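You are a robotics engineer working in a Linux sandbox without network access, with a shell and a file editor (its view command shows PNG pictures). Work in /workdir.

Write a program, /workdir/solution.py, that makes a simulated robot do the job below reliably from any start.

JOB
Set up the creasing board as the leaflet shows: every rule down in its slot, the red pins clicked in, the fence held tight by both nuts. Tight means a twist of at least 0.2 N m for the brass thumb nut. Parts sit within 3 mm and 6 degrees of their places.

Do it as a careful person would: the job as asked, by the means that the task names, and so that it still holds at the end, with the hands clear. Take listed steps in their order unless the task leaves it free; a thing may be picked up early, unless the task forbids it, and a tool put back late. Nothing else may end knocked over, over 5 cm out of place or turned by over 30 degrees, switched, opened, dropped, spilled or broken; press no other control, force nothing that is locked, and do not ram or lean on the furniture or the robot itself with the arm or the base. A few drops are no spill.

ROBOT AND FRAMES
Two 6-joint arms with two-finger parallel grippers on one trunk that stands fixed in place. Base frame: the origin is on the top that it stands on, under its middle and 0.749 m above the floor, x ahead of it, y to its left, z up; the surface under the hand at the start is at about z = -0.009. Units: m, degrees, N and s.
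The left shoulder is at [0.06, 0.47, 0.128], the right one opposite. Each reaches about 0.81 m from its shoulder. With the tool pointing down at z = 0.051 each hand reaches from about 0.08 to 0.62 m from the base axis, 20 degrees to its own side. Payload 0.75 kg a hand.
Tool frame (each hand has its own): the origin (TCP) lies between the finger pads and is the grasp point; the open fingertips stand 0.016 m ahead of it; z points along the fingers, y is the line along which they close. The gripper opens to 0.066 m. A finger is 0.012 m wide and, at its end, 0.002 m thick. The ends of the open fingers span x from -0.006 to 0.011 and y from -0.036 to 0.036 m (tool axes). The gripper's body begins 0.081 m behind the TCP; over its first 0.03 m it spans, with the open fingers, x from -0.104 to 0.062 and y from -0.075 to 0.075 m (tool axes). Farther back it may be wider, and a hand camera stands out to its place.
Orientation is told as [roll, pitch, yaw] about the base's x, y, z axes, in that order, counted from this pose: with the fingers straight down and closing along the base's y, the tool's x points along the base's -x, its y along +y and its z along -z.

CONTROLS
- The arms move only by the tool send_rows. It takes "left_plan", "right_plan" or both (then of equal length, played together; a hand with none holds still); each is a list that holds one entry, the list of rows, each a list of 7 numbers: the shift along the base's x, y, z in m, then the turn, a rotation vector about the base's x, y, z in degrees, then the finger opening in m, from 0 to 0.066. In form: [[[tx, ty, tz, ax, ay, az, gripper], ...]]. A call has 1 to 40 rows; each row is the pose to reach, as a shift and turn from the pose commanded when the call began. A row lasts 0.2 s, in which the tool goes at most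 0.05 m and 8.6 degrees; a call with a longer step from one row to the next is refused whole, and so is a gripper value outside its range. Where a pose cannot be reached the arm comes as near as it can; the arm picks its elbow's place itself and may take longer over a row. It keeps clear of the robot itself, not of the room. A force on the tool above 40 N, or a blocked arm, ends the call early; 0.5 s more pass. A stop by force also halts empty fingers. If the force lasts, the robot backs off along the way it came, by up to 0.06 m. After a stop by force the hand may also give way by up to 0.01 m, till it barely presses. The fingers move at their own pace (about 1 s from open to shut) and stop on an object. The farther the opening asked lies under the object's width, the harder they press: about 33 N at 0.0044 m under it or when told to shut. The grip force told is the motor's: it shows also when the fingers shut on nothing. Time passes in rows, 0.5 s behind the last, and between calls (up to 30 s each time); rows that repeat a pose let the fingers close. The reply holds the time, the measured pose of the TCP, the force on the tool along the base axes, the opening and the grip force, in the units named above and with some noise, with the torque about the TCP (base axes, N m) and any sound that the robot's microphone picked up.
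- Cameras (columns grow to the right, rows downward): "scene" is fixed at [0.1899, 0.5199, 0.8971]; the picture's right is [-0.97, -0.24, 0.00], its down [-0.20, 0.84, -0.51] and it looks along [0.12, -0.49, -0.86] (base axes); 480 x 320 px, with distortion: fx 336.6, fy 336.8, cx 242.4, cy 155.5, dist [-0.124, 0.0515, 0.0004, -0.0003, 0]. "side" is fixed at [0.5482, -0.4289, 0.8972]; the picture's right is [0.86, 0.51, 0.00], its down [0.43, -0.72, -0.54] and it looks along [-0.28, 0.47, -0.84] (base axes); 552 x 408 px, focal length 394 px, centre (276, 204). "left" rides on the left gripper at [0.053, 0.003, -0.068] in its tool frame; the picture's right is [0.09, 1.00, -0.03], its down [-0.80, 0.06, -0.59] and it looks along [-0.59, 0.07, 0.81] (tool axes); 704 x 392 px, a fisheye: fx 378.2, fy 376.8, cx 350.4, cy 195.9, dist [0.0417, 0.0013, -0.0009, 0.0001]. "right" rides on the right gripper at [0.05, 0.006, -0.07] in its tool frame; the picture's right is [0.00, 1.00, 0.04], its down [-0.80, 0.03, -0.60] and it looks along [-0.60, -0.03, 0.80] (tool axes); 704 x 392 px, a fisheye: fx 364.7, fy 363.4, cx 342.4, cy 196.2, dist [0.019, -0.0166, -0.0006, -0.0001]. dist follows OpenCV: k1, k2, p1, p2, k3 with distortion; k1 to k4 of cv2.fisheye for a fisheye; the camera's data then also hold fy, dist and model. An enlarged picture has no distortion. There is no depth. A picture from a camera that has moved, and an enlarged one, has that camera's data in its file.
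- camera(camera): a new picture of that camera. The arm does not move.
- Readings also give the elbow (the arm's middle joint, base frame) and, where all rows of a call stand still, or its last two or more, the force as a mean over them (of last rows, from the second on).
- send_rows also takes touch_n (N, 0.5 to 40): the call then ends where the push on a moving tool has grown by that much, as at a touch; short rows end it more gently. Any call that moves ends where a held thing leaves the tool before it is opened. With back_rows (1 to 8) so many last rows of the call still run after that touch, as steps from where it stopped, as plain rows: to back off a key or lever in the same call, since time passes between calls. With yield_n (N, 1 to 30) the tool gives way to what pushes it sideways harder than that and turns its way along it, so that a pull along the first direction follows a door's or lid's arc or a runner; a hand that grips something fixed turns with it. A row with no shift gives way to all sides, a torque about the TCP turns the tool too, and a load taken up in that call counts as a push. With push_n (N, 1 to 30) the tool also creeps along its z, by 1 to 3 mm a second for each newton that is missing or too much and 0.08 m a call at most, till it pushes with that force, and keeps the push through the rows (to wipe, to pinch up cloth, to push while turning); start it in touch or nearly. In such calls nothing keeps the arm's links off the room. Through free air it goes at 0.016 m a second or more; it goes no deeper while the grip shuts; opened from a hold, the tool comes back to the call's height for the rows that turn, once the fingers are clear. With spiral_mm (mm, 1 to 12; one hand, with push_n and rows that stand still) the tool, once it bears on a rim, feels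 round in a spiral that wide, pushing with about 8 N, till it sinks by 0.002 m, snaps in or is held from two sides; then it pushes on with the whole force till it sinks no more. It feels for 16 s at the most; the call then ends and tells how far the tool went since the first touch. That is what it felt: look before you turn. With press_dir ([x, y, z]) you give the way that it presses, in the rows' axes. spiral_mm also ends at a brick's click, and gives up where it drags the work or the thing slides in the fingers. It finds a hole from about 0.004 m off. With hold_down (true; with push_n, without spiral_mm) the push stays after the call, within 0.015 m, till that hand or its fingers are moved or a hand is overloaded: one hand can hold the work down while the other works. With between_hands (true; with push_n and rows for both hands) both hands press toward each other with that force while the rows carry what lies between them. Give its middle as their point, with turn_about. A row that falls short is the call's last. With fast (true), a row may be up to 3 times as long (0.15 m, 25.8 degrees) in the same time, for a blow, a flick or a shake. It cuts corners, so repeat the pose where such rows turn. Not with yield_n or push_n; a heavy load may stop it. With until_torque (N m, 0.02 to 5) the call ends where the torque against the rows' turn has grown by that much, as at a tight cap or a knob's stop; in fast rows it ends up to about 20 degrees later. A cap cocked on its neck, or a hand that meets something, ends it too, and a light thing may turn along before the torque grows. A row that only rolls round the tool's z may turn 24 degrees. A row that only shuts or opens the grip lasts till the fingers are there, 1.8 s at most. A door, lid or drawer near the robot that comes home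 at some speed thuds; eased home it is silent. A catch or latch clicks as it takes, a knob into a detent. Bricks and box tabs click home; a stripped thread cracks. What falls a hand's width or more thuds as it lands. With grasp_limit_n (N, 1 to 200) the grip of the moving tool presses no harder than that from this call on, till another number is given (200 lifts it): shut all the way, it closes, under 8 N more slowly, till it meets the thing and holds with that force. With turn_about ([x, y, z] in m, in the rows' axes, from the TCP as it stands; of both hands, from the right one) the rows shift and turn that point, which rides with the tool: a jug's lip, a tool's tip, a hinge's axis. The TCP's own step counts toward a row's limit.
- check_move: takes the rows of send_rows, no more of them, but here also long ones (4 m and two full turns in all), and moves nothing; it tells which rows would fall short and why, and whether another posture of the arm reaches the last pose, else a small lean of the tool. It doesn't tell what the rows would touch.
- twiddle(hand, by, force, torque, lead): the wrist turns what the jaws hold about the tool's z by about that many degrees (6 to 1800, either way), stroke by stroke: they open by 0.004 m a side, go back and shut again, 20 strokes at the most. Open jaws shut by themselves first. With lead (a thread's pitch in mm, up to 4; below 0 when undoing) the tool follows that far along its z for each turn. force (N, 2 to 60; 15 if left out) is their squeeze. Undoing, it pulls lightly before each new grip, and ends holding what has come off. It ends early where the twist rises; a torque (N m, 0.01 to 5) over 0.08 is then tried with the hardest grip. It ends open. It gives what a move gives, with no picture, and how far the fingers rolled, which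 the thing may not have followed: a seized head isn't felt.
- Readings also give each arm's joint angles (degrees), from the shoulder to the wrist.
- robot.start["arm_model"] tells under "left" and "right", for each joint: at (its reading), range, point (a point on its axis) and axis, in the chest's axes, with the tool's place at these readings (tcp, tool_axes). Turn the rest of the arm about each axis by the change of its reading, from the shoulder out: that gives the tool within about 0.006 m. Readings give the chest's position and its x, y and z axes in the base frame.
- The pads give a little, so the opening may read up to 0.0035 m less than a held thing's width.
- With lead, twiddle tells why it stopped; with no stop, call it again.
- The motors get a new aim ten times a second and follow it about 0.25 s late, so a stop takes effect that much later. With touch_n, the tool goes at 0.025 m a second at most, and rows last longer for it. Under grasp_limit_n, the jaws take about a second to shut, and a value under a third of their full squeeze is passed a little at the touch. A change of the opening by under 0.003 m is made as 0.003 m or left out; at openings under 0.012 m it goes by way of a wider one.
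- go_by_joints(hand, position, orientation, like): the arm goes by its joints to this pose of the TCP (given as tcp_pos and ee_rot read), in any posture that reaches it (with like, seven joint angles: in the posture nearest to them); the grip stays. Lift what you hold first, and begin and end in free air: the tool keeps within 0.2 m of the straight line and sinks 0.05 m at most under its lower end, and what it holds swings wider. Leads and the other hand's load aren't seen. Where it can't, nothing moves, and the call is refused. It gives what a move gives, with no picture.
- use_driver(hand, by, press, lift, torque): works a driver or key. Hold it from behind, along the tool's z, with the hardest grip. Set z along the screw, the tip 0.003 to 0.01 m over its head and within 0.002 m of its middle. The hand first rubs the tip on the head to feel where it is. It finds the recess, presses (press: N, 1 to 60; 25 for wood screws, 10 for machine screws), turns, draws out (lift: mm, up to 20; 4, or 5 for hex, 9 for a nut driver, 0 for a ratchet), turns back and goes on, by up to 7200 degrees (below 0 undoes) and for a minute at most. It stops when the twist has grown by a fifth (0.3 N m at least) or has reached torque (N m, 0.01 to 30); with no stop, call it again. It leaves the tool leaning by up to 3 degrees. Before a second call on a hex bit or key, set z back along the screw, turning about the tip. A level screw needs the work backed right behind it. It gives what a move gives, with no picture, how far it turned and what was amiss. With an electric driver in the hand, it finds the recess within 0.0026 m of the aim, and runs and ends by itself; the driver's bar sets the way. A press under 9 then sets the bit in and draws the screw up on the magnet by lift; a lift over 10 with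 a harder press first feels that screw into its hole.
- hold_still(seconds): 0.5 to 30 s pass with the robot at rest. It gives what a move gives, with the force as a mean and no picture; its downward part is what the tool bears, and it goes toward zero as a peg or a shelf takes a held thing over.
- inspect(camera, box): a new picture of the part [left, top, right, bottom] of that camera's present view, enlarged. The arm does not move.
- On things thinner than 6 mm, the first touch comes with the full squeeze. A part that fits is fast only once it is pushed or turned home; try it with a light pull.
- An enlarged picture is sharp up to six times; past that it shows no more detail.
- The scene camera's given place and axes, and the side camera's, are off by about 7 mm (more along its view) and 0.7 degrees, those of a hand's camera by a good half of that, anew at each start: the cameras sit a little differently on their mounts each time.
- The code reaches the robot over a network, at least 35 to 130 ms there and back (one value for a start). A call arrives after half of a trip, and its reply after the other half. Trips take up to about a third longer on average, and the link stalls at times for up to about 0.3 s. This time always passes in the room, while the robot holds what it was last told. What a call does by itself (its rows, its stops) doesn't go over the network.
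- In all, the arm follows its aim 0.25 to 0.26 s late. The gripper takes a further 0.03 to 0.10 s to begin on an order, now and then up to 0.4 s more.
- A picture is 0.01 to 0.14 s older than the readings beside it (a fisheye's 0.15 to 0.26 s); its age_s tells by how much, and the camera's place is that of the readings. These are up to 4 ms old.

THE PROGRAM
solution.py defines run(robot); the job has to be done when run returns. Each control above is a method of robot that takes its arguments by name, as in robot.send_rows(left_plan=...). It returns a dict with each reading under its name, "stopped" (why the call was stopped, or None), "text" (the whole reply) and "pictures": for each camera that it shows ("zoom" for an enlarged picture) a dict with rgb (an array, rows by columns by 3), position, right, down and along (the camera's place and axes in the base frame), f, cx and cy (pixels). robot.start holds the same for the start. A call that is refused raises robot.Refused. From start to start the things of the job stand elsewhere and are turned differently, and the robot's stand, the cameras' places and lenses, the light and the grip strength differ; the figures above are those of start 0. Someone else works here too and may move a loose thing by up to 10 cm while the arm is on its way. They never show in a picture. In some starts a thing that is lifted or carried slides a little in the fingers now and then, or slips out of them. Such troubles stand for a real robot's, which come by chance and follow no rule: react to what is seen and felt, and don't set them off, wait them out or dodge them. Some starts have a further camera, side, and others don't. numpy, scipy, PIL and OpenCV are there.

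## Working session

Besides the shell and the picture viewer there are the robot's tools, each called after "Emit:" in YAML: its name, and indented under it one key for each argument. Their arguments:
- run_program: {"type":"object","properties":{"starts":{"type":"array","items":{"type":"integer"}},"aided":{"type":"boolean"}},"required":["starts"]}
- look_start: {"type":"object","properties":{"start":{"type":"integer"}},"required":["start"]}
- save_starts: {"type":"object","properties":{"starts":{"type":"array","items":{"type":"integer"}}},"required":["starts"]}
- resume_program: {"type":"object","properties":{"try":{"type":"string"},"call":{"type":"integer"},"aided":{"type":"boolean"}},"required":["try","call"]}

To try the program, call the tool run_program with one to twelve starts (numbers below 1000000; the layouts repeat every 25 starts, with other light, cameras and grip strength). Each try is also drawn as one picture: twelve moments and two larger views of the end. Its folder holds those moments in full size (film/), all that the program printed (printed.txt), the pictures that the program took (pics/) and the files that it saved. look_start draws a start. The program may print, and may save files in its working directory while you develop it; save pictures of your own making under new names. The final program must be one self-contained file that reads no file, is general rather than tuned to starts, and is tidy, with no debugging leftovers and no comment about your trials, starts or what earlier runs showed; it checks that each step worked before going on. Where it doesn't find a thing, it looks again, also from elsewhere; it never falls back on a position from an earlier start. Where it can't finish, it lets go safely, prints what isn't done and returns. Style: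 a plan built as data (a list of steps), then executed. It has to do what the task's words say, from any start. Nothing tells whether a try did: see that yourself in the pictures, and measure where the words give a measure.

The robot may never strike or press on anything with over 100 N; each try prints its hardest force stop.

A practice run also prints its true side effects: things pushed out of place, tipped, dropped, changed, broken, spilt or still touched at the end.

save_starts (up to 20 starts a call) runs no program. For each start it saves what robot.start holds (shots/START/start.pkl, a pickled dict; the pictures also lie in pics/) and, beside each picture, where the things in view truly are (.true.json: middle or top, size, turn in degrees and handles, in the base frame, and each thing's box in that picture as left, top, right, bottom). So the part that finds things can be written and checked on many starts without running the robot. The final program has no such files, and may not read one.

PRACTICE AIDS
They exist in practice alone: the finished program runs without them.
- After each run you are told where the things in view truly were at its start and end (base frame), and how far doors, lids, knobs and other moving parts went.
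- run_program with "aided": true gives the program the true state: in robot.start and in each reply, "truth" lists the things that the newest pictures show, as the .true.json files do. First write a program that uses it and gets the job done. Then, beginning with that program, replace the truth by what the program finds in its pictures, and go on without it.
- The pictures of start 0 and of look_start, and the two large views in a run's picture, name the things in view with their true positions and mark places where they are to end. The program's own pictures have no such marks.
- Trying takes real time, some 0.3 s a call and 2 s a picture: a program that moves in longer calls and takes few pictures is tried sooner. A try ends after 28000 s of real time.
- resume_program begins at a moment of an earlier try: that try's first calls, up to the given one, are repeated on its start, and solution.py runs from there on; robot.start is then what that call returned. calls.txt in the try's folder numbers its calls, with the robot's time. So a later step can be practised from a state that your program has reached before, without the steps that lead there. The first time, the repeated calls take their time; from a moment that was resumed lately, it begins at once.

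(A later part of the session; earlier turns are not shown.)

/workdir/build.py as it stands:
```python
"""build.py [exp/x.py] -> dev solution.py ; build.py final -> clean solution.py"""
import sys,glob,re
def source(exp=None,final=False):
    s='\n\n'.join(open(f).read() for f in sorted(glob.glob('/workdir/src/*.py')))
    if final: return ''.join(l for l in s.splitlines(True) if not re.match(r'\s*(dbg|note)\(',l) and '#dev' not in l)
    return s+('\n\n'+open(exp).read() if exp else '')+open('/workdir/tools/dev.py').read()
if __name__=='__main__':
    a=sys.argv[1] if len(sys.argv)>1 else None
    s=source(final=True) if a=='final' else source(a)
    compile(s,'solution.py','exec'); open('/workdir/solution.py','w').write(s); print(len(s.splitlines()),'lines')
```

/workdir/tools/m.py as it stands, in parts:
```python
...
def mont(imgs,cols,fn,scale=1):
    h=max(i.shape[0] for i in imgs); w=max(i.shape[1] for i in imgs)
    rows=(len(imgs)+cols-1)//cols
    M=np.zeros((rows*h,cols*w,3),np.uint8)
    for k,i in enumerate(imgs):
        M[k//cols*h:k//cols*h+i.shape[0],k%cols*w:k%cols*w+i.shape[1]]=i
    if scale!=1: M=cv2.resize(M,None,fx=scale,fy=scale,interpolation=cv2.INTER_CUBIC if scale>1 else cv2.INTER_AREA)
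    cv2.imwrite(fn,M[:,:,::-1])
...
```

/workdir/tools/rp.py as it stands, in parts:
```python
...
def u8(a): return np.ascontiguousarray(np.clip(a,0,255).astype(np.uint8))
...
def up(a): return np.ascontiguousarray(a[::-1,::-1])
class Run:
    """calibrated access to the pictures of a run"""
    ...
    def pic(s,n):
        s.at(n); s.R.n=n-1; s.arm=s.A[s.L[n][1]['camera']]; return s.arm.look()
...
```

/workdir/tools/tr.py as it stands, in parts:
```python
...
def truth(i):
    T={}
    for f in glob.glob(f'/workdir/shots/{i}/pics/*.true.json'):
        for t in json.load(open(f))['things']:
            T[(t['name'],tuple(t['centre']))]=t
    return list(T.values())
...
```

```bash
cd /workdir && cat src/30_arm.py src/40_board.py
```

```text
# -------------------------------------------------------------------------------------------- arms

OPEN = 0.066
FINGERTIP = 0.0155
PAD_MIDDLE = 0.003
SAG = np.array([0.0, -1.1, -0.45, 0.0, 0.0, 0.0])
STICTION = np.array([0.09, 0.56, 0.17, 0.06, 0.12, 0.12])
JITTER = 0.03
ROW_SHIFT = 0.034
ROW_TURN = 6.0


def hand(position, yaw, lean=0.0, roll=0.0):
    """A tool pose with the fingers down and the camera looking towards yaw; lean tips its view down."""
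    return flat(position, yaw) @ turn(Y, lean) @ turn(X, roll) @ DOWN


def finger_hull(opening, side):
    tip = corners(mm(-1.6, -0.1, 15.6), mm(8.3, 1.9, 15.6))
    root = corners(mm(-25.4, 6.6, -50), mm(21.5, 30.6, -50))
    return (np.vstack([tip, root]) + opening / 2 * Y) * [1, side, 1]


def finger_edges(opening):
    edges = np.vstack([segment(mm(-0.5, -0.1, 15.48), mm(7.2, -0.05, 15.58), Z, 8),
                       segment(mm(-2.03, 0.02, 14.24), mm(-12.68, 3.02, -15), -Y, 20),
                       segment(mm(8.55, 2.46, 14.12), mm(14.43, 15.23, -15), Y, 20)])
    edges[:, 1] += opening / 2
    return np.vstack([edges, edges * np.tile([1, -1, 1], 3)])


class Arm:
    """One arm. All poses are true ones: the calibrated errors lie between them and the readings."""

    def __init__(self, robot, side):
        start = robot.start
        self.robot, self.side = robot, side
        self.chain = Chain(np.add(start["chest position"], start["arm_model"][side]["point"][1]))
        self.mirror = np.sign(self.chain.shoulder[1])
        self.lens = start["pictures"][side]
        self.errors = np.zeros(18)
        self.finger_margin = 35
        self.opening = OPEN
        self.sag = SAG.copy()
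        self.read(start)
        self.aim = self.joints + self.sag
        self.mount = inv(self.chain.forward(self.joints)) @ camera_pose(self.lens)

    def read(self, reply):
        roll, pitch, yaw = reply[f"{self.side}_ee_rot"]
        self.joints = self.chain.inverse(hand(reply[f"{self.side}_tcp_pos"], yaw, pitch, roll))
        self.width = reply[f"{self.side}_grip_width"]
        self.force = np.array(reply[f"{self.side}_ft_force"])
        self.torque = np.array(reply[f"{self.side}_ft_torque"])
        self.report = reply["text"]

    def stand(self, errors):
        return shift(self.chain.shoulder) @ twist(errors[:6]) @ shift(-self.chain.shoulder)

    def tool_at(self, joints, errors=None):
        errors = self.errors if errors is None else errors
        return self.stand(errors) @ self.chain.forward(joints + errors[6:12])

    def bracket(self, errors=None):
        """The camera's pose in the tool frame."""
        return self.mount @ twist((self.errors if errors is None else errors)[12:])

    @property
    def pose(self):
        return self.tool_at(self.joints)

    def joints_for(self, pose):
        return self.chain.inverse(inv(self.stand(self.errors)) @ pose) - self.errors[6:12]

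    def reaches(self, pose, margin=0.0):
        joints = self.joints_for(pose)
        return bool(np.all(joints > JOINT_LOW + margin) and np.all(joints < JOINT_HIGH - margin))

    def jump(self, position, yaw, lean):
        """Goes by the joints to a pose as it is read, after which the commanded pose is known exactly."""
        self.aim = self.chain.inverse(hand(position, yaw, lean))
        like = np.insert(self.aim * [-self.mirror, 1, 1, -self.mirror, 1, -self.mirror], 2, 0.0)
        self.read(self.robot.go_by_joints(hand=self.side, position=[float(v) for v in position],
                                          orientation=[0.0, float(lean), float(yaw)], like=like.tolist()))
        self.sag = SAG.copy()

    def send(self, aims, **options):
        """Commands a row for each set of joint angles."""
        for first in range(0, len(aims), 24):
            origin = self.chain.forward(self.aim)
            batch = aims[first:first + 24]
            rows = [[*difference(self.chain.forward(aim), origin).tolist(), float(self.opening)] for aim in batch]
            reply = self.robot.send_rows(**{f"{self.side}_plan": [rows]}, **options)
            self.read(reply)
            self.aim = batch[-1]
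            if reply["stopped"] or "out of reach" in self.report:
                self.aim = self.joints + self.sag
                raise Trouble(f"the {self.side} arm was stopped: {reply['stopped'] or 'out of reach'}")

    def line(self, start, goal, pace):
        """Joint angles along a straight way of the TCP; the wrist unwinds as the joints' ranges ask."""
        end = self.joints_for(goal)
        origin = self.tool_at(start)[:3, 3]
        turns = [self.tool_at(start + (end - start) * share) for share in np.linspace(0, 1, 5)]
        swing = 4 * max(norm(difference(b, a)[3:]) for a, b in zip(turns, turns[1:]))
        count = int(max(norm(goal[:3, 3] - origin) / pace, swing / ROW_TURN)) + 1
        way = []
        for share in np.arange(1, count + 1) / count:
            pose = self.tool_at(start + (end - start) * share)
            pose[:3, 3] = origin + (goal[:3, 3] - origin) * share
            way.append(self.joints_for(pose) if self.reaches(pose, -3) else start + (end - start) * share)
        return way

    def move(self, *goals, pace=ROW_SHIFT, opening=None, free=True):
        """Goes straight from pose to pose, aiming each joint ahead by its sag and its stiction."""
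        if not all(self.reaches(goal, -3) for goal in goals):
            raise Trouble(f"a pose is out of the {self.side} arm's reach")
        self.opening = self.opening if opening is None else opening
        way = [self.joints]
        for goal in goals:
            way += self.line(way[-1], goal, pace)
        lead, aims = np.clip(self.aim - self.joints - self.sag, -STICTION, STICTION), []
        for before, joints in zip(way, way[1:]):
            lead = np.clip(lead + 8 * STICTION * (joints - before), -STICTION, STICTION)
            aims.append(joints + self.sag + lead)
        self.send(aims + aims[-1:])
        if free:
            self.learn_sag(lead)

    def learn_sag(self, lead):
        lag = self.aim - self.joints
        self.sag = np.where(abs(lead) >= STICTION, lag - lead, np.clip(self.sag, lag - STICTION, lag + STICTION))

    def settle(self, goal, tolerance, tries=10):
        """Nudges the fewest joints that help until the tool rests within the tolerance of the goal."""
        for tried in range(tries):
            miss = difference(goal, self.pose) / tolerance
            if abs(miss).max() < 1:
                break
            effects = self.chain.jacobian(self.joints) / tolerance[:, None]
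            steps = [np.linalg.pinv(effects * used) @ miss * used for used in itertools.product((0, 1), repeat=6)]
            step = min(steps[1:], key=lambda s: norm(np.r_[effects @ s - miss, JITTER * effects[:, s != 0].ravel()]))
            step *= min(1.0, 2.5 / abs(step).max())
            lead = np.sign(step) * STICTION
            self.send([self.joints + step + self.sag + lead])
            self.learn_sag(lead)
        dbg('   settle', tried, six(difference(goal, self.pose)))

    def grip(self, opening, **options):
        self.opening = opening
        self.send([self.aim] * 2, **options)

    def look(self, target=None, size=None):
        """A picture of the wide view beside the fingers, or of so many metres round a target."""
        middle, half = np.array([0.0, -0.35]), 0.95
        if target is not None:
            local = apply(inv(self.pose @ self.bracket()), target)
            depth = max(local[2], 0.02)
            middle = np.clip(local[:2] / depth, -0.5, 0.5)
            half = min(size / depth + abs(local[:2] / depth - middle).max(), 1.1)
            middle[0] = np.clip(middle[0], half - 1.1, 1.1 - half)
        (left, row), (right, other_row) = (self.fisheye(middle + [side * half, 0]) for side in (-1, 1))
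        row = (row + other_row) / 2
        time.sleep(0.3)
        reply = self.robot.inspect(camera=self.side, box=[float(v) for v in (left, row - 8, right, row + 8)])
        data = reply["pictures"]["zoom"]
        joints = self.chain.inverse(camera_pose(data) @ inv(self.mount))
        picture = Picture(data, self.tool_at(joints) @ self.bracket(), joints)
        for side in (-1, 1):
            picture.hide(apply(self.tool_at(joints), finger_hull(self.width, side)), self.finger_margin)
        return picture

    def fisheye(self, slope):
        lens, angle = self.lens, np.arctan(norm(slope))
        radius = angle * (1 + sum(k * angle ** (2 * n + 2) for n, k in enumerate(lens["dist"])))
        return radius * unit(slope) * [lens["f"], lens["fy"]] + [lens["cx"], lens["cy"]]

    def park(self):
        self.jump([0.22, 0.33 * self.mirror, 0.30], -60 * self.mirror, 10)
# --------------------------------------------------------------------------------------- the board

BOARD_HALF = mm(135, 125, 0)
BOARD_HEIGHT = 0.018
CHAMFER = 0.00115
PIN_HOLES = [mm(-115, 20, 0), mm(-115, -60, 0)]
STUDS = [mm(-60, 102, 0), mm(60, 102, 0)]
STUD_HEIGHT = 0.027
LONG, MEDIUM, SHORT = 0.144, 0.090, 0.034
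SLOTS = ([(LONG, flat(mm(0, y, 0), 0)) for y in (30, -70)]
         + [(MEDIUM, flat(mm(x, -20, 0), 90)) for x in (-75, 75)]
         + [(SHORT, flat(mm(x, y, 0), 90)) for x in (-75, 75) for y in (54, -94)])
WORK_AREA = (-0.12, -0.62), (0.80, 0.66)


def block_edges(eye, half, step, height=None):
    """The outline of a block whose top is centred on the origin; given its height, with the near foot."""
    edges = [np.zeros((0, 9))]
    for normal in (X, Y, -X, -Y):
        middle, span = normal * half, 0.94 * np.cross(Z, normal) * half
        if eye @ normal > norm(middle):
            if height is None:
                continue
            middle = middle - height * Z
        edges.append(segment(middle - span, middle + span, -normal, max(int(2 * norm(span) / step), 6)))
    return np.vstack(edges)


def board_edges(eye):
    edges = [ring(hole - CHAMFER * Z, 0.0031, 1, 12) for hole in PIN_HOLES]
    for length, slot in SLOTS:
        along, across, _, middle = slot[:3].T
        middle = middle - CHAMFER * Z
        for side in (-1, 1):
            wall, span = middle + side * 0.0012 * across, (length / 2 - 0.0016) * along
            end = middle + side * (length / 2 + 0.0004) * along
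            edges += [segment(wall - span, wall + span, side * across, int(length / 0.007) + 3),
                      segment(end - MM * across, end + MM * across, side * along, 1)]
    edges = np.vstack(edges)
    sight = eye - edges[:, :3]
    edges = edges[(sight * edges[:, 6:]).sum(1) < 0.75 * sight[:, 2]]
    return np.vstack([edges, block_edges(eye, BOARD_HALF, 0.009)])


def is_wood(colours):
    red, green, blue = np.moveaxis(colours + 5, -1, 0)
    return (red > 1.25 * blue) & (red > green) & (green > 1.03 * blue) & (green > 0.45 * red)


def match_wooden(picture, height, half, lines, area=WORK_AREA):
    """The likeliest pose of a wooden block with dark lines, (length, pose) each, on its top."""
    cell = 0.003
    points = grid(*area, cell / 2) + height * Z
    colours, seen = picture.sample(points)
    wood = cv2.morphologyEx((is_wood(colours) & seen).astype(np.uint8), cv2.MORPH_CLOSE, np.ones((11, 11)))
    ground = cv2.morphologyEx(colours[..., 0], cv2.MORPH_CLOSE, np.ones((11, 11)))
    dark = np.clip(3 * (ground - colours[..., 0]) / (ground + 20) - 0.3, 0, 1) * wood
    cues = np.dstack([(2.0 * wood - 1) * seen, cv2.GaussianBlur(dark, (0, 0), 2.5)]).astype(np.float32)[::2, ::2]
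    size = int(norm(half) / cell) + 5
    around = grid([-size] * 2, [size + 1] * 2, 1) * cell
    beyond = (abs(around) - half)[..., :2].max(-1)
    marks = sum((abs(apply(inv(pose), around)) <= [length / 2, cell, 1]).all(-1) for length, pose in lines)
    template = np.dstack([0.2 * (beyond < 0) - np.sign(beyond) * (abs(beyond) < 0.012), 10.0 * marks])
    best = (-np.inf, None)
    for yaw in range(0, 360, 4):
        turned = cv2.warpAffine(template.astype(np.float32), cv2.getRotationMatrix2D((size, size), yaw, 1), None)
        _, score, _, (column, row) = cv2.minMaxLoc(cv2.matchTemplate(cues, turned, cv2.TM_CCORR))
        if score > best[0]:
            best = score, flat(points[2 * (row + size), 2 * (column + size)], yaw)
    return best[1]


def find_board(picture, height, leeway):
    """The board's fit in a picture that may show it anywhere, or None."""
    guess = match_wooden(picture, height, BOARD_HALF, SLOTS)
    fits = [fit_edges([picture], woodiness, board_edges, guess @ flip, leeway, (18, 12, 8, 5, 3, 2.5))
            for flip in (np.eye(4), flat(mm(0, -40, 0), 180))]
    best = max(fits, key=lambda fit: fit.matched)
    dbg('find_board', [(f.matched, round(f.support, 2)) for f in fits], best.pose[:3, 3] * 1000, heading(best.pose[:3, 0]), tilt(best.pose))
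    return best if best.matched > 130 and best.support > 0.85 else None
```

```bash
cd /workdir && cat src/45_parts.py src/50_calibration.py
```

```text
# --------------------------------------------------------------------------------- the loose parts

def prism(radius, bottom, top, sides=24):
    """Corners of an upright prism (millimetres) with a flat towards y."""
    angles = (np.arange(sides) + 0.5) * 2 * np.pi / sides
    return MM * np.array([(radius * np.sin(a), radius * np.cos(a), z) for a in angles for z in (bottom, top)])


@dataclass(eq=False)
class Kind:
    """A kind of part. Its frame stands upright in the middle of its bulk, as the part is to end."""
    name: str
    solids: list
    shade: object
    least_shade: float
    period: int
    rests: list

    @property
    def points(self):
        return np.vstack(self.solids)

    @property
    def radius(self):
        return norm(self.points, axis=1).max()

    def outline(self, eye):
        """The edges of the part's silhouette."""
        ahead = unit(-eye)
        axes = np.linalg.svd(ahead[None])[2][1:]

        def flatten(points):
            return np.float32(1000 * (points - eye) @ axes.T / ((points - eye) @ ahead)[:, None])

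        loops = [solid[cv2.convexHull(flatten(solid), returnPoints=False)[:, 0]] for solid in self.solids]
        edges = []
        for loop in loops:
            for start, end in zip(loop, np.roll(loop, -1, 0)):
                inward = unit(np.cross(end - start, start - eye))
                inward *= np.sign(inward @ (loop.mean(0) - start))
                edges += list(segment(start, end, inward, int(np.sqrt(norm(end - start) / 0.0004)) + 1))
        edges = np.array(edges)
        inside = [[cv2.pointPolygonTest(flatten(loop), point, True) for point in flatten(edges[:, :3])] for loop in loops]
        return edges[np.max(inside, 0) < 0.1]

    def mask(self, picture, pose):
        return np.any([picture.silhouette(apply(pose, solid)) for solid in self.solids], 0)


UPRIGHT, ON_SIDE, ON_HEAD = np.eye(4), turn(X, 90), turn(X, 180)
PIN = Kind("red pin", [prism(7, -10, 10), np.vstack([prism(3, -18.5, -10), prism(2, -20, -10)])],
           redness, 20, 15, [ON_SIDE, UPRIGHT, ON_HEAD])
NUT = Kind("thumb nut", [prism(13.46, -7, 7, 12)], brassiness, 30, 30, [UPRIGHT, ON_SIDE])
FENCE = Kind("fence", [corners(mm(-100, -12, -9), mm(100, 12, 9))], blueness, 17, 180, [UPRIGHT, ON_SIDE])


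def blob_at(picture, kind, point):
    """The mask of the patch of the part's colour that lies nearest to a point, or None."""
    shade = picture.channel(kind.shade) * (picture.hidden == 0)
    scale = picture.focal / norm(point - picture.eye)
    shade = cv2.GaussianBlur(shade, (0, 0), 0.0003 * scale)
    near = picture.silhouette(point + (kind.radius + 0.004) * prism(1000, -500, 500)) > 0
    if near.sum() < 50:
        return None
    low, high = np.percentile(shade[near], [25, 96])
    count, labels = cv2.connectedComponents(np.uint8(shade > max((max(low, 0) + high) / 2, 0.8 * kind.least_shade)))
    share = np.bincount(labels[near], minlength=count)[1:]
    return labels == 1 + share.argmax() if share.size and share.max() > (0.007 * scale) ** 2 else None


def overlap(pictures, blobs, kind, pose):
    """How well the part's silhouette at that pose agrees with the blobs, from 0 to 1."""
    masks = [kind.mask(picture, pose) & (picture.hidden == 0) for picture in pictures]
    return np.mean([np.count_nonzero(mask & blob) / np.count_nonzero(mask | blob) for mask, blob in zip(masks, blobs)])


def fit_part(pictures, kind, guess, leeway, reach=0.004):
    pixels = reach * pictures[0].focal / norm(guess[:3, 3] - pictures[0].eye)
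    return fit_edges(pictures, kind.shade, kind.outline, guess, leeway, np.geomspace(max(pixels, 6), 4, 4).round())


def pose_from_stereo(pictures, kind, point):
    """The pose of the part that two pictures show near a point, or None."""
    blobs = [blob_at(picture, kind, point) for picture in pictures]
    if any(blob is None for blob in blobs):
        return None
    rays = [picture.ray(np.argwhere(blob).mean(0)[::-1]) for picture, blob in zip(pictures, blobs)]
    across = [np.eye(3) - np.outer(ray, ray) for ray in rays]
    middle = np.linalg.solve(sum(across), sum(plane @ picture.eye for plane, picture in zip(across, pictures)))
    poses = []
    for rest in kind.rests:
        guesses = [flat(middle, yaw) @ rest for yaw in range(0, 360 if rest is ON_SIDE else kind.period, 6)]
        guess = max(guesses, key=lambda pose: overlap(pictures, blobs, kind, pose))
        poses.append(fit_part(pictures, kind, guess, spread(3, 3, 2, 6), 0.002 + 0.08 * kind.radius).pose)
    scores = [overlap(pictures, blobs, kind, pose) for pose in poses]
    dbg('stereo', kind.name, np.array(scores), poses[np.argmax(scores)][:3, 3] * 1000, 'tilt', tilt(poses[np.argmax(scores)]))
    return poses[np.argmax(scores)] if max(scores) > 0.72 else None
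# ------------------------------------------------------------------------------------- calibration

ERROR_SPREAD = np.r_[mm(5, 5, 5), 0.3, 0.3, 0.3, 0.7, 0.5, 0.5, 3, 3, 3, mm(3, 3, 7), 0.5, 0.5, 0.5]
ERROR_PROBE = 0.01
# Hand poses counted along the way from the shoulder to the board: back, aside, height, yaw, lean, roll.
CALIBRATION_VIEWS = [(0.26, 0.10, 0.13, -20, -28, 0), (0.20, -0.08, 0.24, 20, -15, 0),
                     (0.08, 0.00, 0.24, 60, 15, 20), (0.04, 0.00, 0.14, 150, 0, 0),
                     (0.00, -0.04, 0.11, 80, 0, 0), (0.03, 0.00, 0.11, 0, 0, 0),
                     (0.08, 0.00, 0.24, -60, 15, -20), (0.04, 0.00, 0.14, -150, 0, 0),
                     (0.00, 0.04, 0.11, -80, 0, 0)]


class Calibration:
    """Least squares for the errors of the arms (stand, joint zeros, camera bracket) and the board's pose."""

    def __init__(self, arms, board):
        self.arms = arms
        self.prior = np.r_[np.zeros(18 * len(arms)), board[:3, 3], heading(board[:3, 0])]
        self.scale = np.r_[np.tile(ERROR_SPREAD, len(arms)), 0.1, 0.1, 0.05, 20]
        self.state = self.prior.copy()
        self.sightings = []

    def board(self, state=None):
        state = self.state if state is None else state
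        return flat(state[-4:-1], state[-1])

    def add(self, arm, picture, fit, fingers=False):
        floor = spread(0.1, 0.1, 0.15, 0.15) if fingers else spread(0.15, 0.15, 0.05, 0.05)
        covariance = inv(fit.information + np.diag(spread(50, 50, 20, 20) ** -2)) + np.diag(floor ** 2)
        root, seen = inv(np.linalg.cholesky(covariance)), inv(fit.pose) @ picture.pose
        own, joints = 18 * self.arms.index(arm) + np.arange(18), picture.joints

        def residual(state):
            tool = np.eye(4) if fingers else inv(arm.tool_at(joints, state[own])) @ self.board(state)
            return root @ untwist(seen @ inv(arm.bracket(state[own])) @ tool)

        self.sightings.append((residual, np.r_[own, -4:0]))
        return self.solve()

    def solve(self):
        """Updates the arms and tells how badly the worst sighting fits, in standard deviations."""
        probes = np.diag(self.scale * ERROR_PROBE)
        for _ in range(3):
            normal, gradient, worst = np.eye(len(self.state)), (self.state - self.prior) / self.scale, 0.0
            for residual, columns in self.sightings:
                value = residual(self.state)
                slopes = np.zeros((6, len(self.state)))
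                for column in columns:
                    slopes[:, column] = (residual(self.state + probes[column])
                                         - residual(self.state - probes[column])) / (2 * ERROR_PROBE)
                normal += slopes.T @ slopes
                gradient += slopes.T @ value
                worst = max(worst, norm(value))
            self.state = self.state - self.scale * np.linalg.solve(normal, gradient)
        for arm, errors in zip(self.arms, self.state[:-4].reshape(-1, 18)):
            arm.errors = errors
        return worst


def first_sight_of_board(arm):
    for x, y, yaw in ((0.30, 0.12, 0), (0.26, 0.04, -60), (0.34, 0.10, -150), (0.30, 0.28, 0)):
        arm.move(hand([x, y * arm.mirror, 0.28], yaw * arm.mirror))
        picture = arm.look()
        fit = find_board(picture, BOARD_HEIGHT, spread(30, 30, 6, 6))
        if fit:
            return picture, fit
    raise Trouble(f"the {arm.side} camera does not find the board")


def calibration_poses(arm, board):
    bearing = board[:3, 3] - arm.chain.shoulder
    over = flat(arm.chain.shoulder * [1, 1, 0], heading(bearing)) @ shift(min(norm(bearing[:2]) - 0.03, 0.52) * X)
    side = arm.mirror
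    for back, aside, height, yaw, lean, roll in CALIBRATION_VIEWS:
        position = apply(over, [-back, aside * side, board[2, 3] + height])
        position[0] = np.clip(position[0], 0.21, 0.36)
        pose = hand(position, heading(bearing) + yaw * side, lean, roll * side)
        if arm.reaches(pose):
            yield pose


def calibrate(arms):
    """Calibrates both arms and gives the board's pose."""
    calibration = None
    for arm in arms:
        picture, fit = first_sight_of_board(arm)
        calibration = calibration or Calibration(arms, fit.pose)
        calibration.add(arm, picture, fit)
        for pose in calibration_poses(arm, calibration.board()):
            arm.move(pose)
            picture = arm.look(calibration.board()[:3, 3], 0.19)
            fit = fit_edges([picture], woodiness, board_edges, calibration.board(), spread(15, 15, 3, 3), (16, 10, 5, 3, 2.5))
            dbg('view', arm.side, fit.matched, fit.support, six(untwist(inv(calibration.board()) @ fit.pose)))
            if fit.support < 0.85 or fit.matched < 50:
                fit = find_board(picture, calibration.board()[2, 3], spread(30, 30, 6, 6))
            if fit and calibration.add(arm, picture, fit) > 9:
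                raise Trouble("the board moved while the arms were being calibrated")
        for opening in (0.03, OPEN):
            arm.grip(opening)
            picture = arm.look(arm.pose[:3, 3], 0.06)
            picture.hidden[:] = 0
            fit = fit_edges([picture], brightness, lambda eye: finger_edges(arm.width), picture.pose @ inv(arm.bracket()),
                            spread(2, 2, 1, 1), (12, 8, 4, 2.5))
            dbg('fingers', arm.side, fit.matched, fit.support, six(untwist(arm.bracket() @ inv(picture.pose) @ fit.pose)))
            if fit.support > 0.6:
                w = calibration.add(arm, picture, fit, fingers=True)
                dbg('worst', w)
        dbg('errors', six(arm.errors[:6]), arm.errors[6:12], six(arm.errors[12:]), calibration.state[-4:] * [1000, 1000, 1000, 1])
        arm.finger_margin = 3
        arm.move(shift(0.08 * Z) @ arm.pose)
        arm.park()
    note(errors=[a.errors for a in arms], board=calibration.board(), mounts=[a.mount for a in arms])
    return calibration.board()
```

```bash
cd /workdir && cat exp/rule.py tools/dev.py tools/rp.py; cat /tmp/g.py
```

```text
ROWS=[(LONG,flat(mm(0,68,0),0)),(LONG,flat(mm(0,34,0),0)),(MEDIUM,flat(mm(-30,0,0),0)),(MEDIUM,flat(mm(30,-34,0),0))]+[(SHORT,flat(mm(x,y,0),0)) for x,y in((60,0),(-60,-34),(-40,-68),(40,-68))]
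def lift(p,h): return shift(h*Z)@p
def best(a,poses):
    ok=[p for p in poses if a.reaches(p) and a.reaches(lift(p,.03))]
    return min(ok,key=lambda p:abs(a.joints_for(p)[5])) if ok else None
def experiment(robot):
    arms=[Arm(robot,s) for s in('left','right')]; L,R=arms
    for a in arms[::-1]: a.park()
    B=calibrate(arms); tz=B[2,3]-0.018
    L.move(hand([0.33,0.3,0.25],0)); p=L.look()
    p.hide(apply(B,corners(-BOARD_HALF,BOARD_HALF)))
    H=match_wooden(p,tz+0.016,mm(90,85,0),ROWS); he=lambda e:block_edges(e,mm(90,85,0),0.008,0.016)
    H=fit_edges([p],woodiness,he,H,spread(5,.5,.05,3),(10,6,4,2.5)).pose
    for (l,src),(_,slot) in zip(ROWS,SLOTS):
        G=best(L,[H@src@flat(mm(0,0,20.5),y)@DOWN@shift(-PAD_MIDDLE*X) for y in(0,180)])
        L.move(lift(G,0.06),opening=0.02); f=fit_edges([L.look()],woodiness,he,H,spread(3,.3,.05,1),(10,6,4,2.5)); dbg('RULE',l,f.support,six(difference(f.pose,H)))
        G=f.pose@inv(H)@G; H=f.pose
        L.move(lift(G,0.014)); L.settle(lift(G,0.012),spread(1.5,2,1,1)); L.move(G,pace=0.006); L.settle(G,spread(.8,.7,.6,.6))
        P0=L.pose; L.grip(0); dbg('grip',L.width,six(difference(L.pose,P0)))
        held=inv(L.pose)@H@src@shift(-0.009*Z)
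        flip=np.sign(held[0,0]); ang=np.degrees(np.arctan2(held[2,0]*flip,held[0,0]*flip)); held=shift(held[:3,3]*[1,0,1])@turn(Y,-ang)@DOWN; dbg('held',six(untwist(held@DOWN)))
        L.move(lift(G,0.015),pace=0.006); L.move(lift(G,0.06)); L.look(); dbg('w',L.width)
        S=best(L,[B@slot@turn(Z,y)@inv(held) for y in(0,180)])
        L.move(lift(S,0.045),lift(S,0.022)); p=L.look(); p.hide(apply(L.pose@held,corners([-l/2,-.002,0],[l/2,.002,.024])),5)
        f=fit_edges([p],woodiness,board_edges,B,spread(3,.3,.05,1),(10,6,4,2.5)); dbg('board',f.matched,f.support,six(difference(f.pose,B)))
        S=f.pose@inv(B)@S; B=f.pose; rel=lambda:six(untwist(inv(S@held)@L.pose@held))
        for k in range(5):
            L.move(lift(S,0.004),pace=0.008); L.settle(lift(S,0.0025),spread(.5,1.2,.3,.3))
            if k==0: L.look()
            dbg('hover',rel(),L.force); L.move(lift(S,-0.008),pace=0.006,free=False); dbg('down',rel(),L.force,L.width)
            if rel()[2]<-3: break
        for z in(-0.012,-0.016,-0.02):
            L.move(lift(S,z),pace=0.006,free=False); dbg('push',z*1000,rel(),L.force)
        L.look(); L.move(L.pose,free=False); L.grip(0.016); L.move(lift(S,0.02),pace=0.01); L.move(lift(S,0.05)); L.look()
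    L.park()


# ---- development recorder
import pickle as _pickle, traceback as _tb
class Rec:
    def __init__(s, robot):
        s.r = robot; s.Refused = robot.Refused; s.start = robot.start; s.n = 0; s.log = [('start', {}, robot.start)]
    def __getattr__(s, name):
        def f(**k):
            s.n += 1
            try: r = getattr(s.r, name)(**k)
            except s.Refused as e:
                s.log.append((name, k, dict(refused=str(e)))); dbg('REFUSED', name, e); raise
            c = dict(r); c['pictures'] = {n: {a: b for a, b in p.items() if a != 'rgb'} for n, p in (r.get('pictures') or {}).items()}
            s.log.append((name, k, c))
            extra = {a: b for a, b in r.items() if a not in s.start and a != 'truth' and 'joints allow' not in a and 'mean force' not in a and b is not None}
            if extra and name not in ('inspect', 'camera'): dbg('   !', str(extra)[:300])
            if r.get('stopped'): dbg('   STOP', r['stopped'])
            return r
        return f
_REC = None; _LINES = []; _NOTES = []
np.set_printoptions(precision=2, suppress=True, linewidth=200)
def dbg(*a):
    line = '%4d ' % (_REC.n if _REC else 0) + ' '.join('%.2f' % x if isinstance(x, float) else str(x) for x in a); _LINES.append(line)
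    if globals().get('ECHO'): print(line)
def note(**k): _NOTES.append(dict(k, n=_REC.n if _REC else 0))
def six(v): return np.r_[v[:3] * 1000, v[3:]]
_run = globals().get('experiment') or run
def run(robot):
    global _REC
    _REC = Rec(robot); t0 = time.process_time()
    try: _run(_REC)
    except Exception:
        dbg(_tb.format_exc()); print(_tb.format_exc()[-600:])
    finally:
        dbg('cpu', time.process_time() - t0)
        if not globals().get('ECHO'):
            _pickle.dump(_REC.log, open('log.pkl', 'wb')); _pickle.dump(_NOTES, open('notes.pkl', 'wb')); open('dbg.txt', 'w').write('\n'.join(_LINES) + '\n')
"""from rp import * : loads src/* into this namespace; Replay(run) fake robot"""
import sys,glob,pickle,os
sys.path.insert(0,'/workdir'); sys.path.insert(0,'/workdir/tools')
if os.path.exists('/workdir/v/a.png'): os.remove('/workdir/v/a.png')
from build import source
from m import mont,plot
ECHO=True
_s=source(os.environ.get('EXP')).replace("_run = globals().get('experiment') or run","_run = globals().get('experiment') or globals().get('run')"); open('/tmp/sol.py','w').write(_s)
exec(compile(_s,'/tmp/sol.py','exec'))
def rdir(r): return r if os.path.isdir(r) else sorted(glob.glob(f'/workdir/runs/*{r}'))[-1]
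def img(r,n):
    return cv2.imread(picmap(r)[n])[:,:,::-1].copy()
import functools
@functools.cache
def picmap(r):
    fs=sorted((f for f in glob.glob(f'{rdir(r)}/pics/*.png') if '/000_' not in f),key=lambda f:int(os.path.basename(f).split('_')[0]))
    return dict(zip([i for i,l in enumerate(log(r)) if i and l[2].get('pictures')],fs))
@functools.cache
def log(r): return pickle.load(open(rdir(r)+'/log.pkl','rb'))
def notes(r): return pickle.load(open(rdir(r)+'/notes.pkl','rb'))
class End(BaseException): pass
class Replay:
    class Refused(Exception): pass
    def __init__(s,r): s.d=rdir(r); s.log=log(r); s.start=s.log[0][2]; s.n=0
    def __getattr__(s,name):
        def f(**k):
            s.n+=1
            if s.n>=len(s.log) or s.log[s.n][0]!=name: raise End(f'replay ends at {s.n}: {name}')
            r=dict(s.log[s.n][2])
            if 'refused' in r: raise s.Refused(r['refused'])
            r['pictures']={n:dict(p,rgb=img(s.d,s.n)) for n,p in r['pictures'].items()}
            return r
        return f
time.sleep=lambda s:None
def u8(a): return np.ascontiguousarray(np.clip(a,0,255).astype(np.uint8))
def gray(a,lo=None,hi=None):
    a=np.asarray(a,float); lo=a.min() if lo is None else lo; hi=a.max() if hi is None else hi
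    return np.repeat(u8((a-lo)/(hi-lo+1e-9)*255)[...,None],3,2)
def dots(im,uv,col=(255,0,255),r=1):
    for p in np.reshape(uv,(-1,2)):
        if abs(p).max()<5000: cv2.circle(im,(int(round(p[0]*16)),int(round(p[1]*16))),int(r*16),col,-1,cv2.LINE_AA,4)
    return im
def up(a): return np.ascontiguousarray(a[::-1,::-1])
class Run:
    """calibrated access to the pictures of a run"""
    def __init__(s,r,cal=None):
        s.r=r; s.L=log(r); s.R=Replay(r); s.N=notes(r); c=[n for n in notes(cal or r) if 'errors' in n][-1]
        if cal: s.R.start=log(cal)[0][2]
        s.A={h:Arm(s.R,h) for h in('left','right')}; s.board=c['board']; s.n0=0 if cal else c['n']; s.table=s.board[2,3]-0.02
        for a,e in zip(s.A.values(),c['errors']): a.errors=e; a.finger_margin=3
        s.pics=[n for n in picmap(r) if n>s.n0]
    def at(s,n):
        while 'left_tcp_pos' not in s.L[n][2]: n-=1
        for a in s.A.values(): a.read(s.L[n][2])
    def pic(s,n):
        s.at(n); s.R.n=n-1; s.arm=s.A[s.L[n][1]['camera']]; return s.arm.look()
def crop(p,P,half,size=260,pts=None,im=None):
    """crop round world point P, half in metres; pts: world points to mark"""
    c=p.project(P); k=size/2/(half*p.focal/apply(inv(p.pose),P)[2]); M=np.array([[k,0,size/2-k*c[0]],[0,k,size/2-k*c[1]]])
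    o=cv2.warpAffine(u8(p.rgb) if im is None else im,M,(size,size),flags=cv2.INTER_CUBIC)
    if pts is not None: dots(o,(p.project(pts)-c)*k+size/2)
    return o
def moves(r):
    """(n, side, q before, q after, aim rows) for every send_rows, from the log alone"""
    L=log(r); A={h:Arm(Replay(r),h) for h in('left','right')}; C={}; out=[]
    for n,(name,k,rep) in enumerate(L):
        if 'left_tcp_pos' not in rep: continue
        for h,a in A.items():
            q0=a.joints; a.read(rep)
            if name=='go_by_joints' and k['hand']==h: o=k['orientation']; C[h]=hand(k['position'],o[2],o[1],o[0])
            elif name=='send_rows' and h+'_plan' in k and h in C:
                aims=[a.chain.inverse(C[h])]
                for row in k[h+'_plan'][0]:
                    P=twist(np.r_[0,0,0,row[3:6]])@C[h]; P[:3,3]=C[h][:3,3]+row[:3]; aims.append(a.chain.inverse(P))
                C[h]=P
                if rep['stopped'] or len(k)>1 and set(k)-{h+'_plan','grasp_limit_n'}: del C[h]
                else: out.append((n,h,q0,a.joints,np.array(aims)))
            elif name=='twiddle' and k['hand']==h: C.pop(h,0)
    return out
import sys; sys.path.insert(0,'/workdir/tools')
from rp import *
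ims=[];fs=[]
for s in(10,17,19):
    U=Run(f'017_start{s}'); N=[n for n in U.N if 't' in n]; print('table',U.table*1000)
    for n,m in zip(N[::2],N[1::2]):
        ps=[U.pic(n['n']),U.pic(m['n'])]; P=np.array(n['t']['centre']); kind={'bar':FENCE,'pin':PIN,'nut':NUT}[n['t']['name'][-3:]]; t=time.time()
        T=pose_from_stereo(ps,kind,P); p=ps[0]
        if kind is FENCE:
            o=u8(p.sample(apply(T,grid((-.105,-.015),(.105,.015),0.00015)+0.009*Z))[0].transpose(1,0,2)); fs.append(o[:200,:1400]); dots(o,np.vstack([(ring(mm(x,0,0),.0035,1,12)[:,:2]+[.105,.015])/.00015 for x in(-60,60)]),(255,255,0)); fs[-1]=o[:200,:1400]
        elif len(ims)<8: ims.append(crop(p,P,0.02,350,pts=apply(T,kind.outline(apply(inv(T),p.eye))[:,:3])))
print(time.time()-t)
mont([np.vstack([np.hstack(ims[:4]),np.hstack(ims[4:])]+fs[:2])],1,'/workdir/v/a.png')
```

View /workdir/start0/pics/000_scene.png

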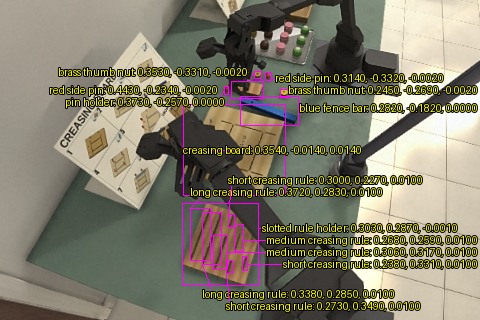

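```bash
cd /workdir && cat tools/tr.py tools/m.py exp/close.py exp/desc.py; python3 -c "
import sys; sys.path.insert(0,'tools')
from tr import *
import json
t=truth(0)
print(json.dumps(t)[:5000])
"; ls runs; ls runs/017_start10 runs/017_start10/pics | head -80
```

```text
import json,glob
def truth(i):
    T={}
    for f in glob.glob(f'/workdir/shots/{i}/pics/*.true.json'):
        for t in json.load(open(f))['things']:
            T[(t['name'],tuple(t['centre']))]=t
    return list(T.values())
if __name__=='__main__':
  for i in range(25):
    print('---',i)
    T=truth(i)
    s=''
    for t in sorted(T,key=lambda t:t['name']):
        if 'creasing rule' in t['name']: continue
        s+=f"{t['name'].split()[-2][:5]}{t['name'].split()[-1]} {t['centre']} y{t['yaw']:.0f} t{t['tilt']}; "
    print(s)
    print([ (t['name'][0],t['size'][0],t['tilt']) for t in T if 'creasing rule' in t['name']], [t['size'] for t in T if t['name'] in('creasing board','slotted rule holder')])
import pickle,sys,numpy as np,cv2
def mont(imgs,cols,fn,scale=1):
    h=max(i.shape[0] for i in imgs); w=max(i.shape[1] for i in imgs)
    rows=(len(imgs)+cols-1)//cols
    M=np.zeros((rows*h,cols*w,3),np.uint8)
    for k,i in enumerate(imgs):
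        M[k//cols*h:k//cols*h+i.shape[0],k%cols*w:k%cols*w+i.shape[1]]=i
    if scale!=1: M=cv2.resize(M,None,fx=scale,fy=scale,interpolation=cv2.INTER_CUBIC if scale>1 else cv2.INTER_AREA)
    cv2.imwrite(fn,M[:,:,::-1])
def plot(panels,fn,w=1200,h=170):
    """panels: list of (title,[y arrays],x or None)"""
    cols=[(200,0,0),(0,140,0),(0,0,220),(200,120,0),(150,0,150),(0,150,150)]; ims=[]
    for pn in panels:
        t,ys=pn[:2]; im=np.full((h,w,3),255,np.uint8); lo=min(np.nanmin(y) for y in ys); hi=max(np.nanmax(y) for y in ys)+1e-9
        st=10**np.floor(np.log10((hi-lo)/2)); st*=[1,2,5,10][int(np.searchsorted([1,2,5],(hi-lo)/st/7))]
        Y=lambda v:h-8-(v-lo)/(hi-lo)*(h-16)
        for g in np.arange(np.ceil(lo/st)*st,hi,st): cv2.line(im,(50,int(Y(g))),(w,int(Y(g))),(220,220,220)); cv2.putText(im,'%.4g'%g,(2,int(Y(g))+4),0,0.38,(0,0,0))
        for y,c in zip(ys,cols):
            x=np.arange(len(y)) if len(pn)<3 else np.array(pn[2]); X=55+(x-x.min())/(np.ptp(x)+1e-9)*(w-60)
            P=np.c_[X,Y(np.array(y))].astype(np.int32); cv2.polylines(im,[P],False,c,1,cv2.LINE_AA)
            for p in P: cv2.circle(im,tuple(map(int,p)),2,c,-1)
        cv2.putText(im,t,(60,14),0,0.5,(0,0,0)); im[-1]=0; ims.append(im)
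    mont(ims,1,fn)
def experiment(robot):
    arms=[Arm(robot,s) for s in('left','right')]; L,R=arms
    for a in arms[::-1]: a.park()
    B=calibrate(arms); tz=B[2,3]-0.018
    for a in arms:
        for x,y,yaw in((0.30,0.33,0),(0.36,0.14,0),(0.36,0.2,-170),(0.22,0.2,-170)):
            a.move(hand([x,y*a.mirror,0.26],yaw*a.mirror,5)); a.look()
        a.park()
    for t in robot.start['truth']:
        if t['name'].split()[-1] in('pin','nut','bar'):
            P=np.array(t['centre']); d=unit((P-R.chain.shoulder)*[1,1,0]); n=np.cross(Z,d)
            for k in(-1,1):
                q=hand(P+0.11*Z+k*0.04*n-0.02*d,heading(d))
                if R.reaches(q): R.move(q); R.look(P,0.12 if 'bar' in t['name'] else 0.06); note(t=t)
def experiment(robot):
    arms=[Arm(robot,s) for s in('left','right')]; L,R=arms
    for a in arms[::-1]: a.park()
    for rad in(0.33,0.52):
      for step,rows in((1,1),(2,1),(2,4),(4,1)):
        P=hand([0.06+rad*0.5,0.47-rad*0.866,0.15],-60); L.move(P); L.move(shift(-0.02*Z)@P,pace=0.004)
        C=L.chain.forward(L.aim); D=[]
        for k in range(16):
            aims=[]
            for i in range(rows): C=shift(-step*MM/rows*Z)@C; aims.append(L.chain.inverse(C))
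            L.send(aims); e=difference(L.pose,C); D.append(np.r_[turn(Z,60)[:3,:3]@e[:3]*1000,L.aim-L.joints,L.chain.jacobian(L.joints).T@np.r_[L.force*57.3,L.torque]])
        note(rad=rad,step=step,rows=rows,D=np.array(D))
[{"name": "creasing board", "centre": [0.354, -0.014, 0.014], "size": [0.27, 0.25, 0.045], "yaw": -94.0, "tilt": 0, "foot_top_z": [-0.009, 0.036], "box": [-67, -167, 252, 180]}, {"name": "long creasing rule", "centre": [0.372, 0.283, 0.01], "size": [0.144, 0.002, 0.024], "yaw": 87.0, "tilt": 4, "foot_top_z": [-0.002, 0.022], "box": [319, 56, 487, 99]}, {"name": "long creasing rule", "centre": [0.338, 0.285, 0.01], "size": [0.144, 0.002, 0.024], "yaw": 87.0, "tilt": 4, "foot_top_z": [-0.002, 0.022], "box": [324, 16, 501, 62]}, {"name": "medium creasing rule", "centre": [0.306, 0.317, 0.01], "size": [0.09, 0.002, 0.024], "yaw": 87.0, "tilt": 4, "foot_top_z": [-0.002, 0.022], "box": [405, -11, 516, 24]}, {"name": "medium creasing rule", "centre": [0.268, 0.259, 0.01], "size": [0.09, 0.002, 0.024], "yaw": 87.0, "tilt": 4, "foot_top_z": [-0.002, 0.022], "box": [337, -67, 457, -39]}, {"name": "short creasing rule", "centre": [0.3, 0.227, 0.01], "size": [0.034, 0.002, 0.024], "yaw": 87.0, "tilt": 4, "foot_top_z": [-0.002, 0.022], "box": [326, -26, 372, -13]}, {"name": "short creasing rule", "centre": [0.273, 0.349, 0.01], "size": [0.034, 0.002, 0.024], "yaw": 87.0, "tilt": 4, "foot_top_z": [-0.002, 0.022], "box": [483, -33, 529, -15]}, {"name": "short creasing rule", "centre": [0.238, 0.331, 0.01], "size": [0.034, 0.002, 0.024], "yaw": 87.0, "tilt": 4, "foot_top_z": [-0.002, 0.022], "box": [469, -81, 518, -62]}, {"name": "short creasing rule", "centre": [0.234, 0.251, 0.01], "size": [0.034, 0.002, 0.024], "yaw": 87.0, "tilt": 4, "foot_top_z": [-0.002, 0.022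], "box": [369, -107, 417, -92]}, {"name": "blue fence bar", "centre": [0.282, -0.182, 0.0], "size": [0.2, 0.024, 0.018], "yaw": -12.0, "tilt": 0, "foot_top_z": [-0.009, 0.009], "box": [-94, -161, 60, 90]}, {"name": "red side pin", "centre": [0.314, -0.332, -0.002], "size": [0.014, 0.014, 0.03], "yaw": 112.0, "tilt": 90, "foot_top_z": [-0.009, 0.005]}, {"name": "brass thumb nut", "centre": [0.245, -0.269, -0.002], "size": [0.027, 0.027, 0.014], "yaw": 118.0, "tilt": 0, "foot_top_z": [-0.009, 0.005]}, {"name": "red side pin", "centre": [0.443, -0.234, -0.002], "size": [0.014, 0.014, 0.03], "yaw": 112.0, "tilt": 90, "foot_top_z": [-0.009, 0.005], "box": [-39, 103, -22, 121]}, {"name": "brass thumb nut", "centre": [0.353, -0.331, -0.002], "size": [0.027, 0.027, 0.014], "yaw": -168.0, "tilt": 0, "foot_top_z": [-0.009, 0.005], "box": [-89, 32, -71, 62]}, {"name": "slotted rule holder", "centre": [0.303, 0.287, -0.001], "size": [0.18, 0.17, 0.016], "yaw": -93.0, "tilt": 0, "foot_top_z": [-0.009, 0.007], "box": [296, -130, 579, 119]}, {"name": "pin holder", "centre": [0.373, -0.257, 0.0], "size": [0.05, 0.1, 0.018], "yaw": -93.0, "tilt": 180, "foot_top_z": [-0.009, 0.009], "box": [-90, -6, -8, 115]}]
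003_start5
004_start3
005_start3
007_start1
007_start20
007_start3
008_start2
009_start14
010_start14
011_start14
012_start16
013_start0
013_start14
013_start2
013_start3
013_start4
013_start5
014_start10
014_start17
014_start5
015_start9
016_start14
017_start10
017_start17
017_start19
runs/017_start10:
calls.txt
dbg.txt
film
film.png
log.pkl
notes.pkl
pics
printed.txt
solution.py

runs/017_start10/pics:
000_left.json
000_left.png
000_right.json
000_right.png
000_scene.json
000_scene.png
000_side.json
000_side.png
005_zoom.json
005_zoom.png
008_zoom.json
008_zoom.png
010_zoom.json
010_zoom.png
013_zoom.json
013_zoom.png
015_zoom.json
015_zoom.png
018_zoom.json
018_zoom.png
022_zoom.json
022_zoom.png
024_zoom.json
024_zoom.png
027_zoom.json
027_zoom.png
029_zoom.json
029_zoom.png
034_zoom.json
034_zoom.png
038_zoom.json
038_zoom.png
040_zoom.json
040_zoom.png
043_zoom.json
043_zoom.png
045_zoom.json
045_zoom.png
048_zoom.json
048_zoom.png
052_zoom.json
052_zoom.png
055_zoom.json
055_zoom.png
057_zoom.json
057_zoom.png
060_zoom.json
060_zoom.png
065_zoom.json
065_zoom.png
067_zoom.json
067_zoom.png
071_zoom.json
071_zoom.png
073_zoom.json
073_zoom.png
077_zoom.json
077_zoom.png
079_zoom.json
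079_zoom.png
083_zoom.json
083_zoom.png
085_zoom.json
085_zoom.png
089_zoom.json
089_zoom.png
091_zoom.json
091_zoom.png
```

```bash
cd /workdir && cat > /tmp/h.py <<'E'
import sys; sys.path.insert(0,'/workdir/tools')
from rp import *
U=Run('017_start17')
ims=[up(u8(U.pic(n).rgb)) for n in U.pics]
print(len(ims))
mont(ims[4:],5,'/workdir/v/a.png',0.42)
E
python3 /tmp/h.py; python3 - <<'E'
import sys; sys.path.insert(0,'/workdir/tools')
from tr import *
for i in range(25):
    s=''
    for t in sorted(truth(i),key=lambda t:t['name']):
        if 'creasing rule' in t['name']: continue
        n={'creasing board':'B','blue fence bar':'F','red side pin':'p','brass thumb nut':'n','slotted rule holder':'H','pin holder':'PH'}.get(t['name'],t['name'])
        c=t['centre']; s+=f"{n}({c[0]*1000:.0f},{c[1]*1000:.0f}"+(f",z{c[2]*1000:.0f}" if n in('p','PH') else '')+(f" y{t['yaw']:.0f}" if n!='n' else '')+(f" t{t['tilt']}" if t['tilt'] else '')+') '
    print(i,s)
E
```

```text
18
0 F(282,-182 y-12) n(245,-269) n(353,-331) B(354,-14 y-94) PH(373,-257,z0 y-93 t180) p(314,-332,z-2 y112 t90) p(443,-234,z-2 y112 t90) H(303,287 y-93) 
1 F(318,-156 y1) n(171,-265) n(275,-357) B(341,54 y-90) PH(391,-229,z2 y-89) p(390,-286,z0 y-39 t90) p(486,-218,z0 y154 t90) H(293,312 y-93) 
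2 
3 F(231,-134 y-176) n(5,-165) n(116,-180) B(224,33 y-176) creasing board leaflet(537,48 y-93) p(278,-190,z5 y-18 t90) p(387,-163,z5 y133 t90) H(280,307 y-97) 
4 F(283,-224 y-12) n(151,-58) n(207,-95) B(283,135 y1) PH(397,-166,z3 y-111) p(289,-156,z1 y-113 t90) p(429,-86,z1 y51 t90) H(379,411 y-77) 
5 F(604,-267 y-24) n(105,-206) n(222,-236) B(305,-14 y156) PH(355,-263,z3 y-80) p(280,-307,z1 y-88 t90) p(380,-259,z17 y75) H(429,331 y-118) 
6 F(344,-66 y-2) n(250,-128) n(143,-233) B(368,108 y-95) PH(394,-186,z9 y-124) p(355,-272,z7 y-89 t90) p(420,-121,z7 y91 t90) H(411,393 y-81) 
7 F(321,-97 y16) n(217,-191) n(286,-156) B(348,114 y-86) PH(411,-177,z3 y-74) p(395,-259,z1 y-97 t90) p(492,-119,z1 y-98 t90) H(294,402 y-93) 
8 F(317,-35 y7) n(240,-116) n(221,-162) B(325,143 y-86) PH(367,-123,z3 y-67) p(359,-243,z1 y-140 t90) p(395,-171,z1 y37 t90) H(320,405 y-88) 
9 F(314,-75 y4) n(233,-156) n(309,-286) brown cocoa cake(364,-447 y91) B(271,107 y-89) p(331,-117,z5 y-110 t90) p(454,-109,z5 y-51 t90) yellow cherry cake(427,-443 y91) 
10 F(374,-166 y179) n(217,-201) n(280,-247) B(371,54 y-92) PH(360,-229,z7 y85 t180) p(352,-271,z5 y69 t90) p(482,-268,z5 y-75 t90) H(262,324 y-104) 
11 F(298,-94 y-179) n(274,-214) n(150,-204) B(335,93 y-88) PH(401,-228,z0 y-132) p(384,-150,z-2 y166 t90) p(486,-232,z-2 y16 t90) H(360,366 y-88) 
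12 F(338,-95 y-8) n(157,-183) n(203,-259) B(280,106 y-92) p(280,-269,z6 y36 t90) p(432,-201,z6 y-45 t90) yellow cherry cake(396,-477 y89) yellow cherry cake(396,-414 y89) 
13 F(331,-48 y15) n(294,-129) n(226,-262) B(259,124 y99) PH(455,-193,z1 y-30) p(434,-127,z-1 y19 t90) p(458,-42,z-1 y111 t90) H(322,442 y-75) 
14 
15 F(167,-242 y-123) n(302,-157) n(227,-128) B(377,56 y-97) PH(414,-241,z0 y-67) p(336,-107,z-2 y108 t90) p(484,-138,z-2 y-146 t90) H(399,361 y-102) 
16 F(468,-192 y92) n(209,-111) n(65,-104) B(282,114 y-92) PH(325,-146,z8 y-67) p(356,-210,z6 y-155 t90) p(371,-99,z6 y131 t90) H(407,430 y-71) 
17 F(327,-35 y12) n(203,-92) n(223,-213) B(324,153 y93) PH(310,-100,z16 y102 t90) p(323,-136,z-2 y175 t90) p(454,-106,z-2 y-127 t90) H(365,436 y-106) 
18 F(310,-108 y-177) n(120,-183) n(187,-254) B(306,86 y-92) creasing board leaflet(575,90 y-83) PH(413,-202,z1 y-99) p(306,-257,z-1 y26 t90) p(523,-193,z-1 y-105 t90) 
19 F(396,-44 y174) n(111,-127) n(373,-260) B(307,121 y180) PH(358,-140,z5 y-76) p(334,-221,z3 y-112 t90) p(382,-134,z19 y8) H(276,409 y-103) 
20 F(291,-121 y15) n(100,-136) n(317,-308) B(304,59 y-80) PH(380,-233,z-1 y-45) p(303,-163,z-3 y44 t90) p(413,-133,z-3 y144 t90) H(288,369 y-54) 
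21 F(366,-109 y-12) n(145,-92) n(150,-285) B(379,76 y-94) PH(380,-225,z4 y-94 t180) p(326,-156,z2 y150 t90) p(413,-160,z2 y43 t90) H(240,341 y-95) 
22 F(348,-127 y-2) n(120,-108) n(230,-206) B(326,101 y-88) creasing board leaflet(579,54 y-87) PH(396,-183,z-1 y-90) p(375,-248,z-3 y135 t90) p(421,-183,z13 y-155) 
23 F(313,-25 y8) n(282,-75) n(195,-83) brown cocoa cake(370,-445 y92) B(329,167 y-94) p(386,-138,z7 y54 t90) p(454,-127,z7 y168 t90) yellow cherry cake(435,-438 y92) 
24 F(406,-89 y-1) n(148,-88) n(172,-261) B(371,91 y-88) PH(388,-210,z9 y-47 t180) p(390,-127,z7 y-89 t90) p(464,-170,z7 y-144 t90) H(393,386 y-86) 
```

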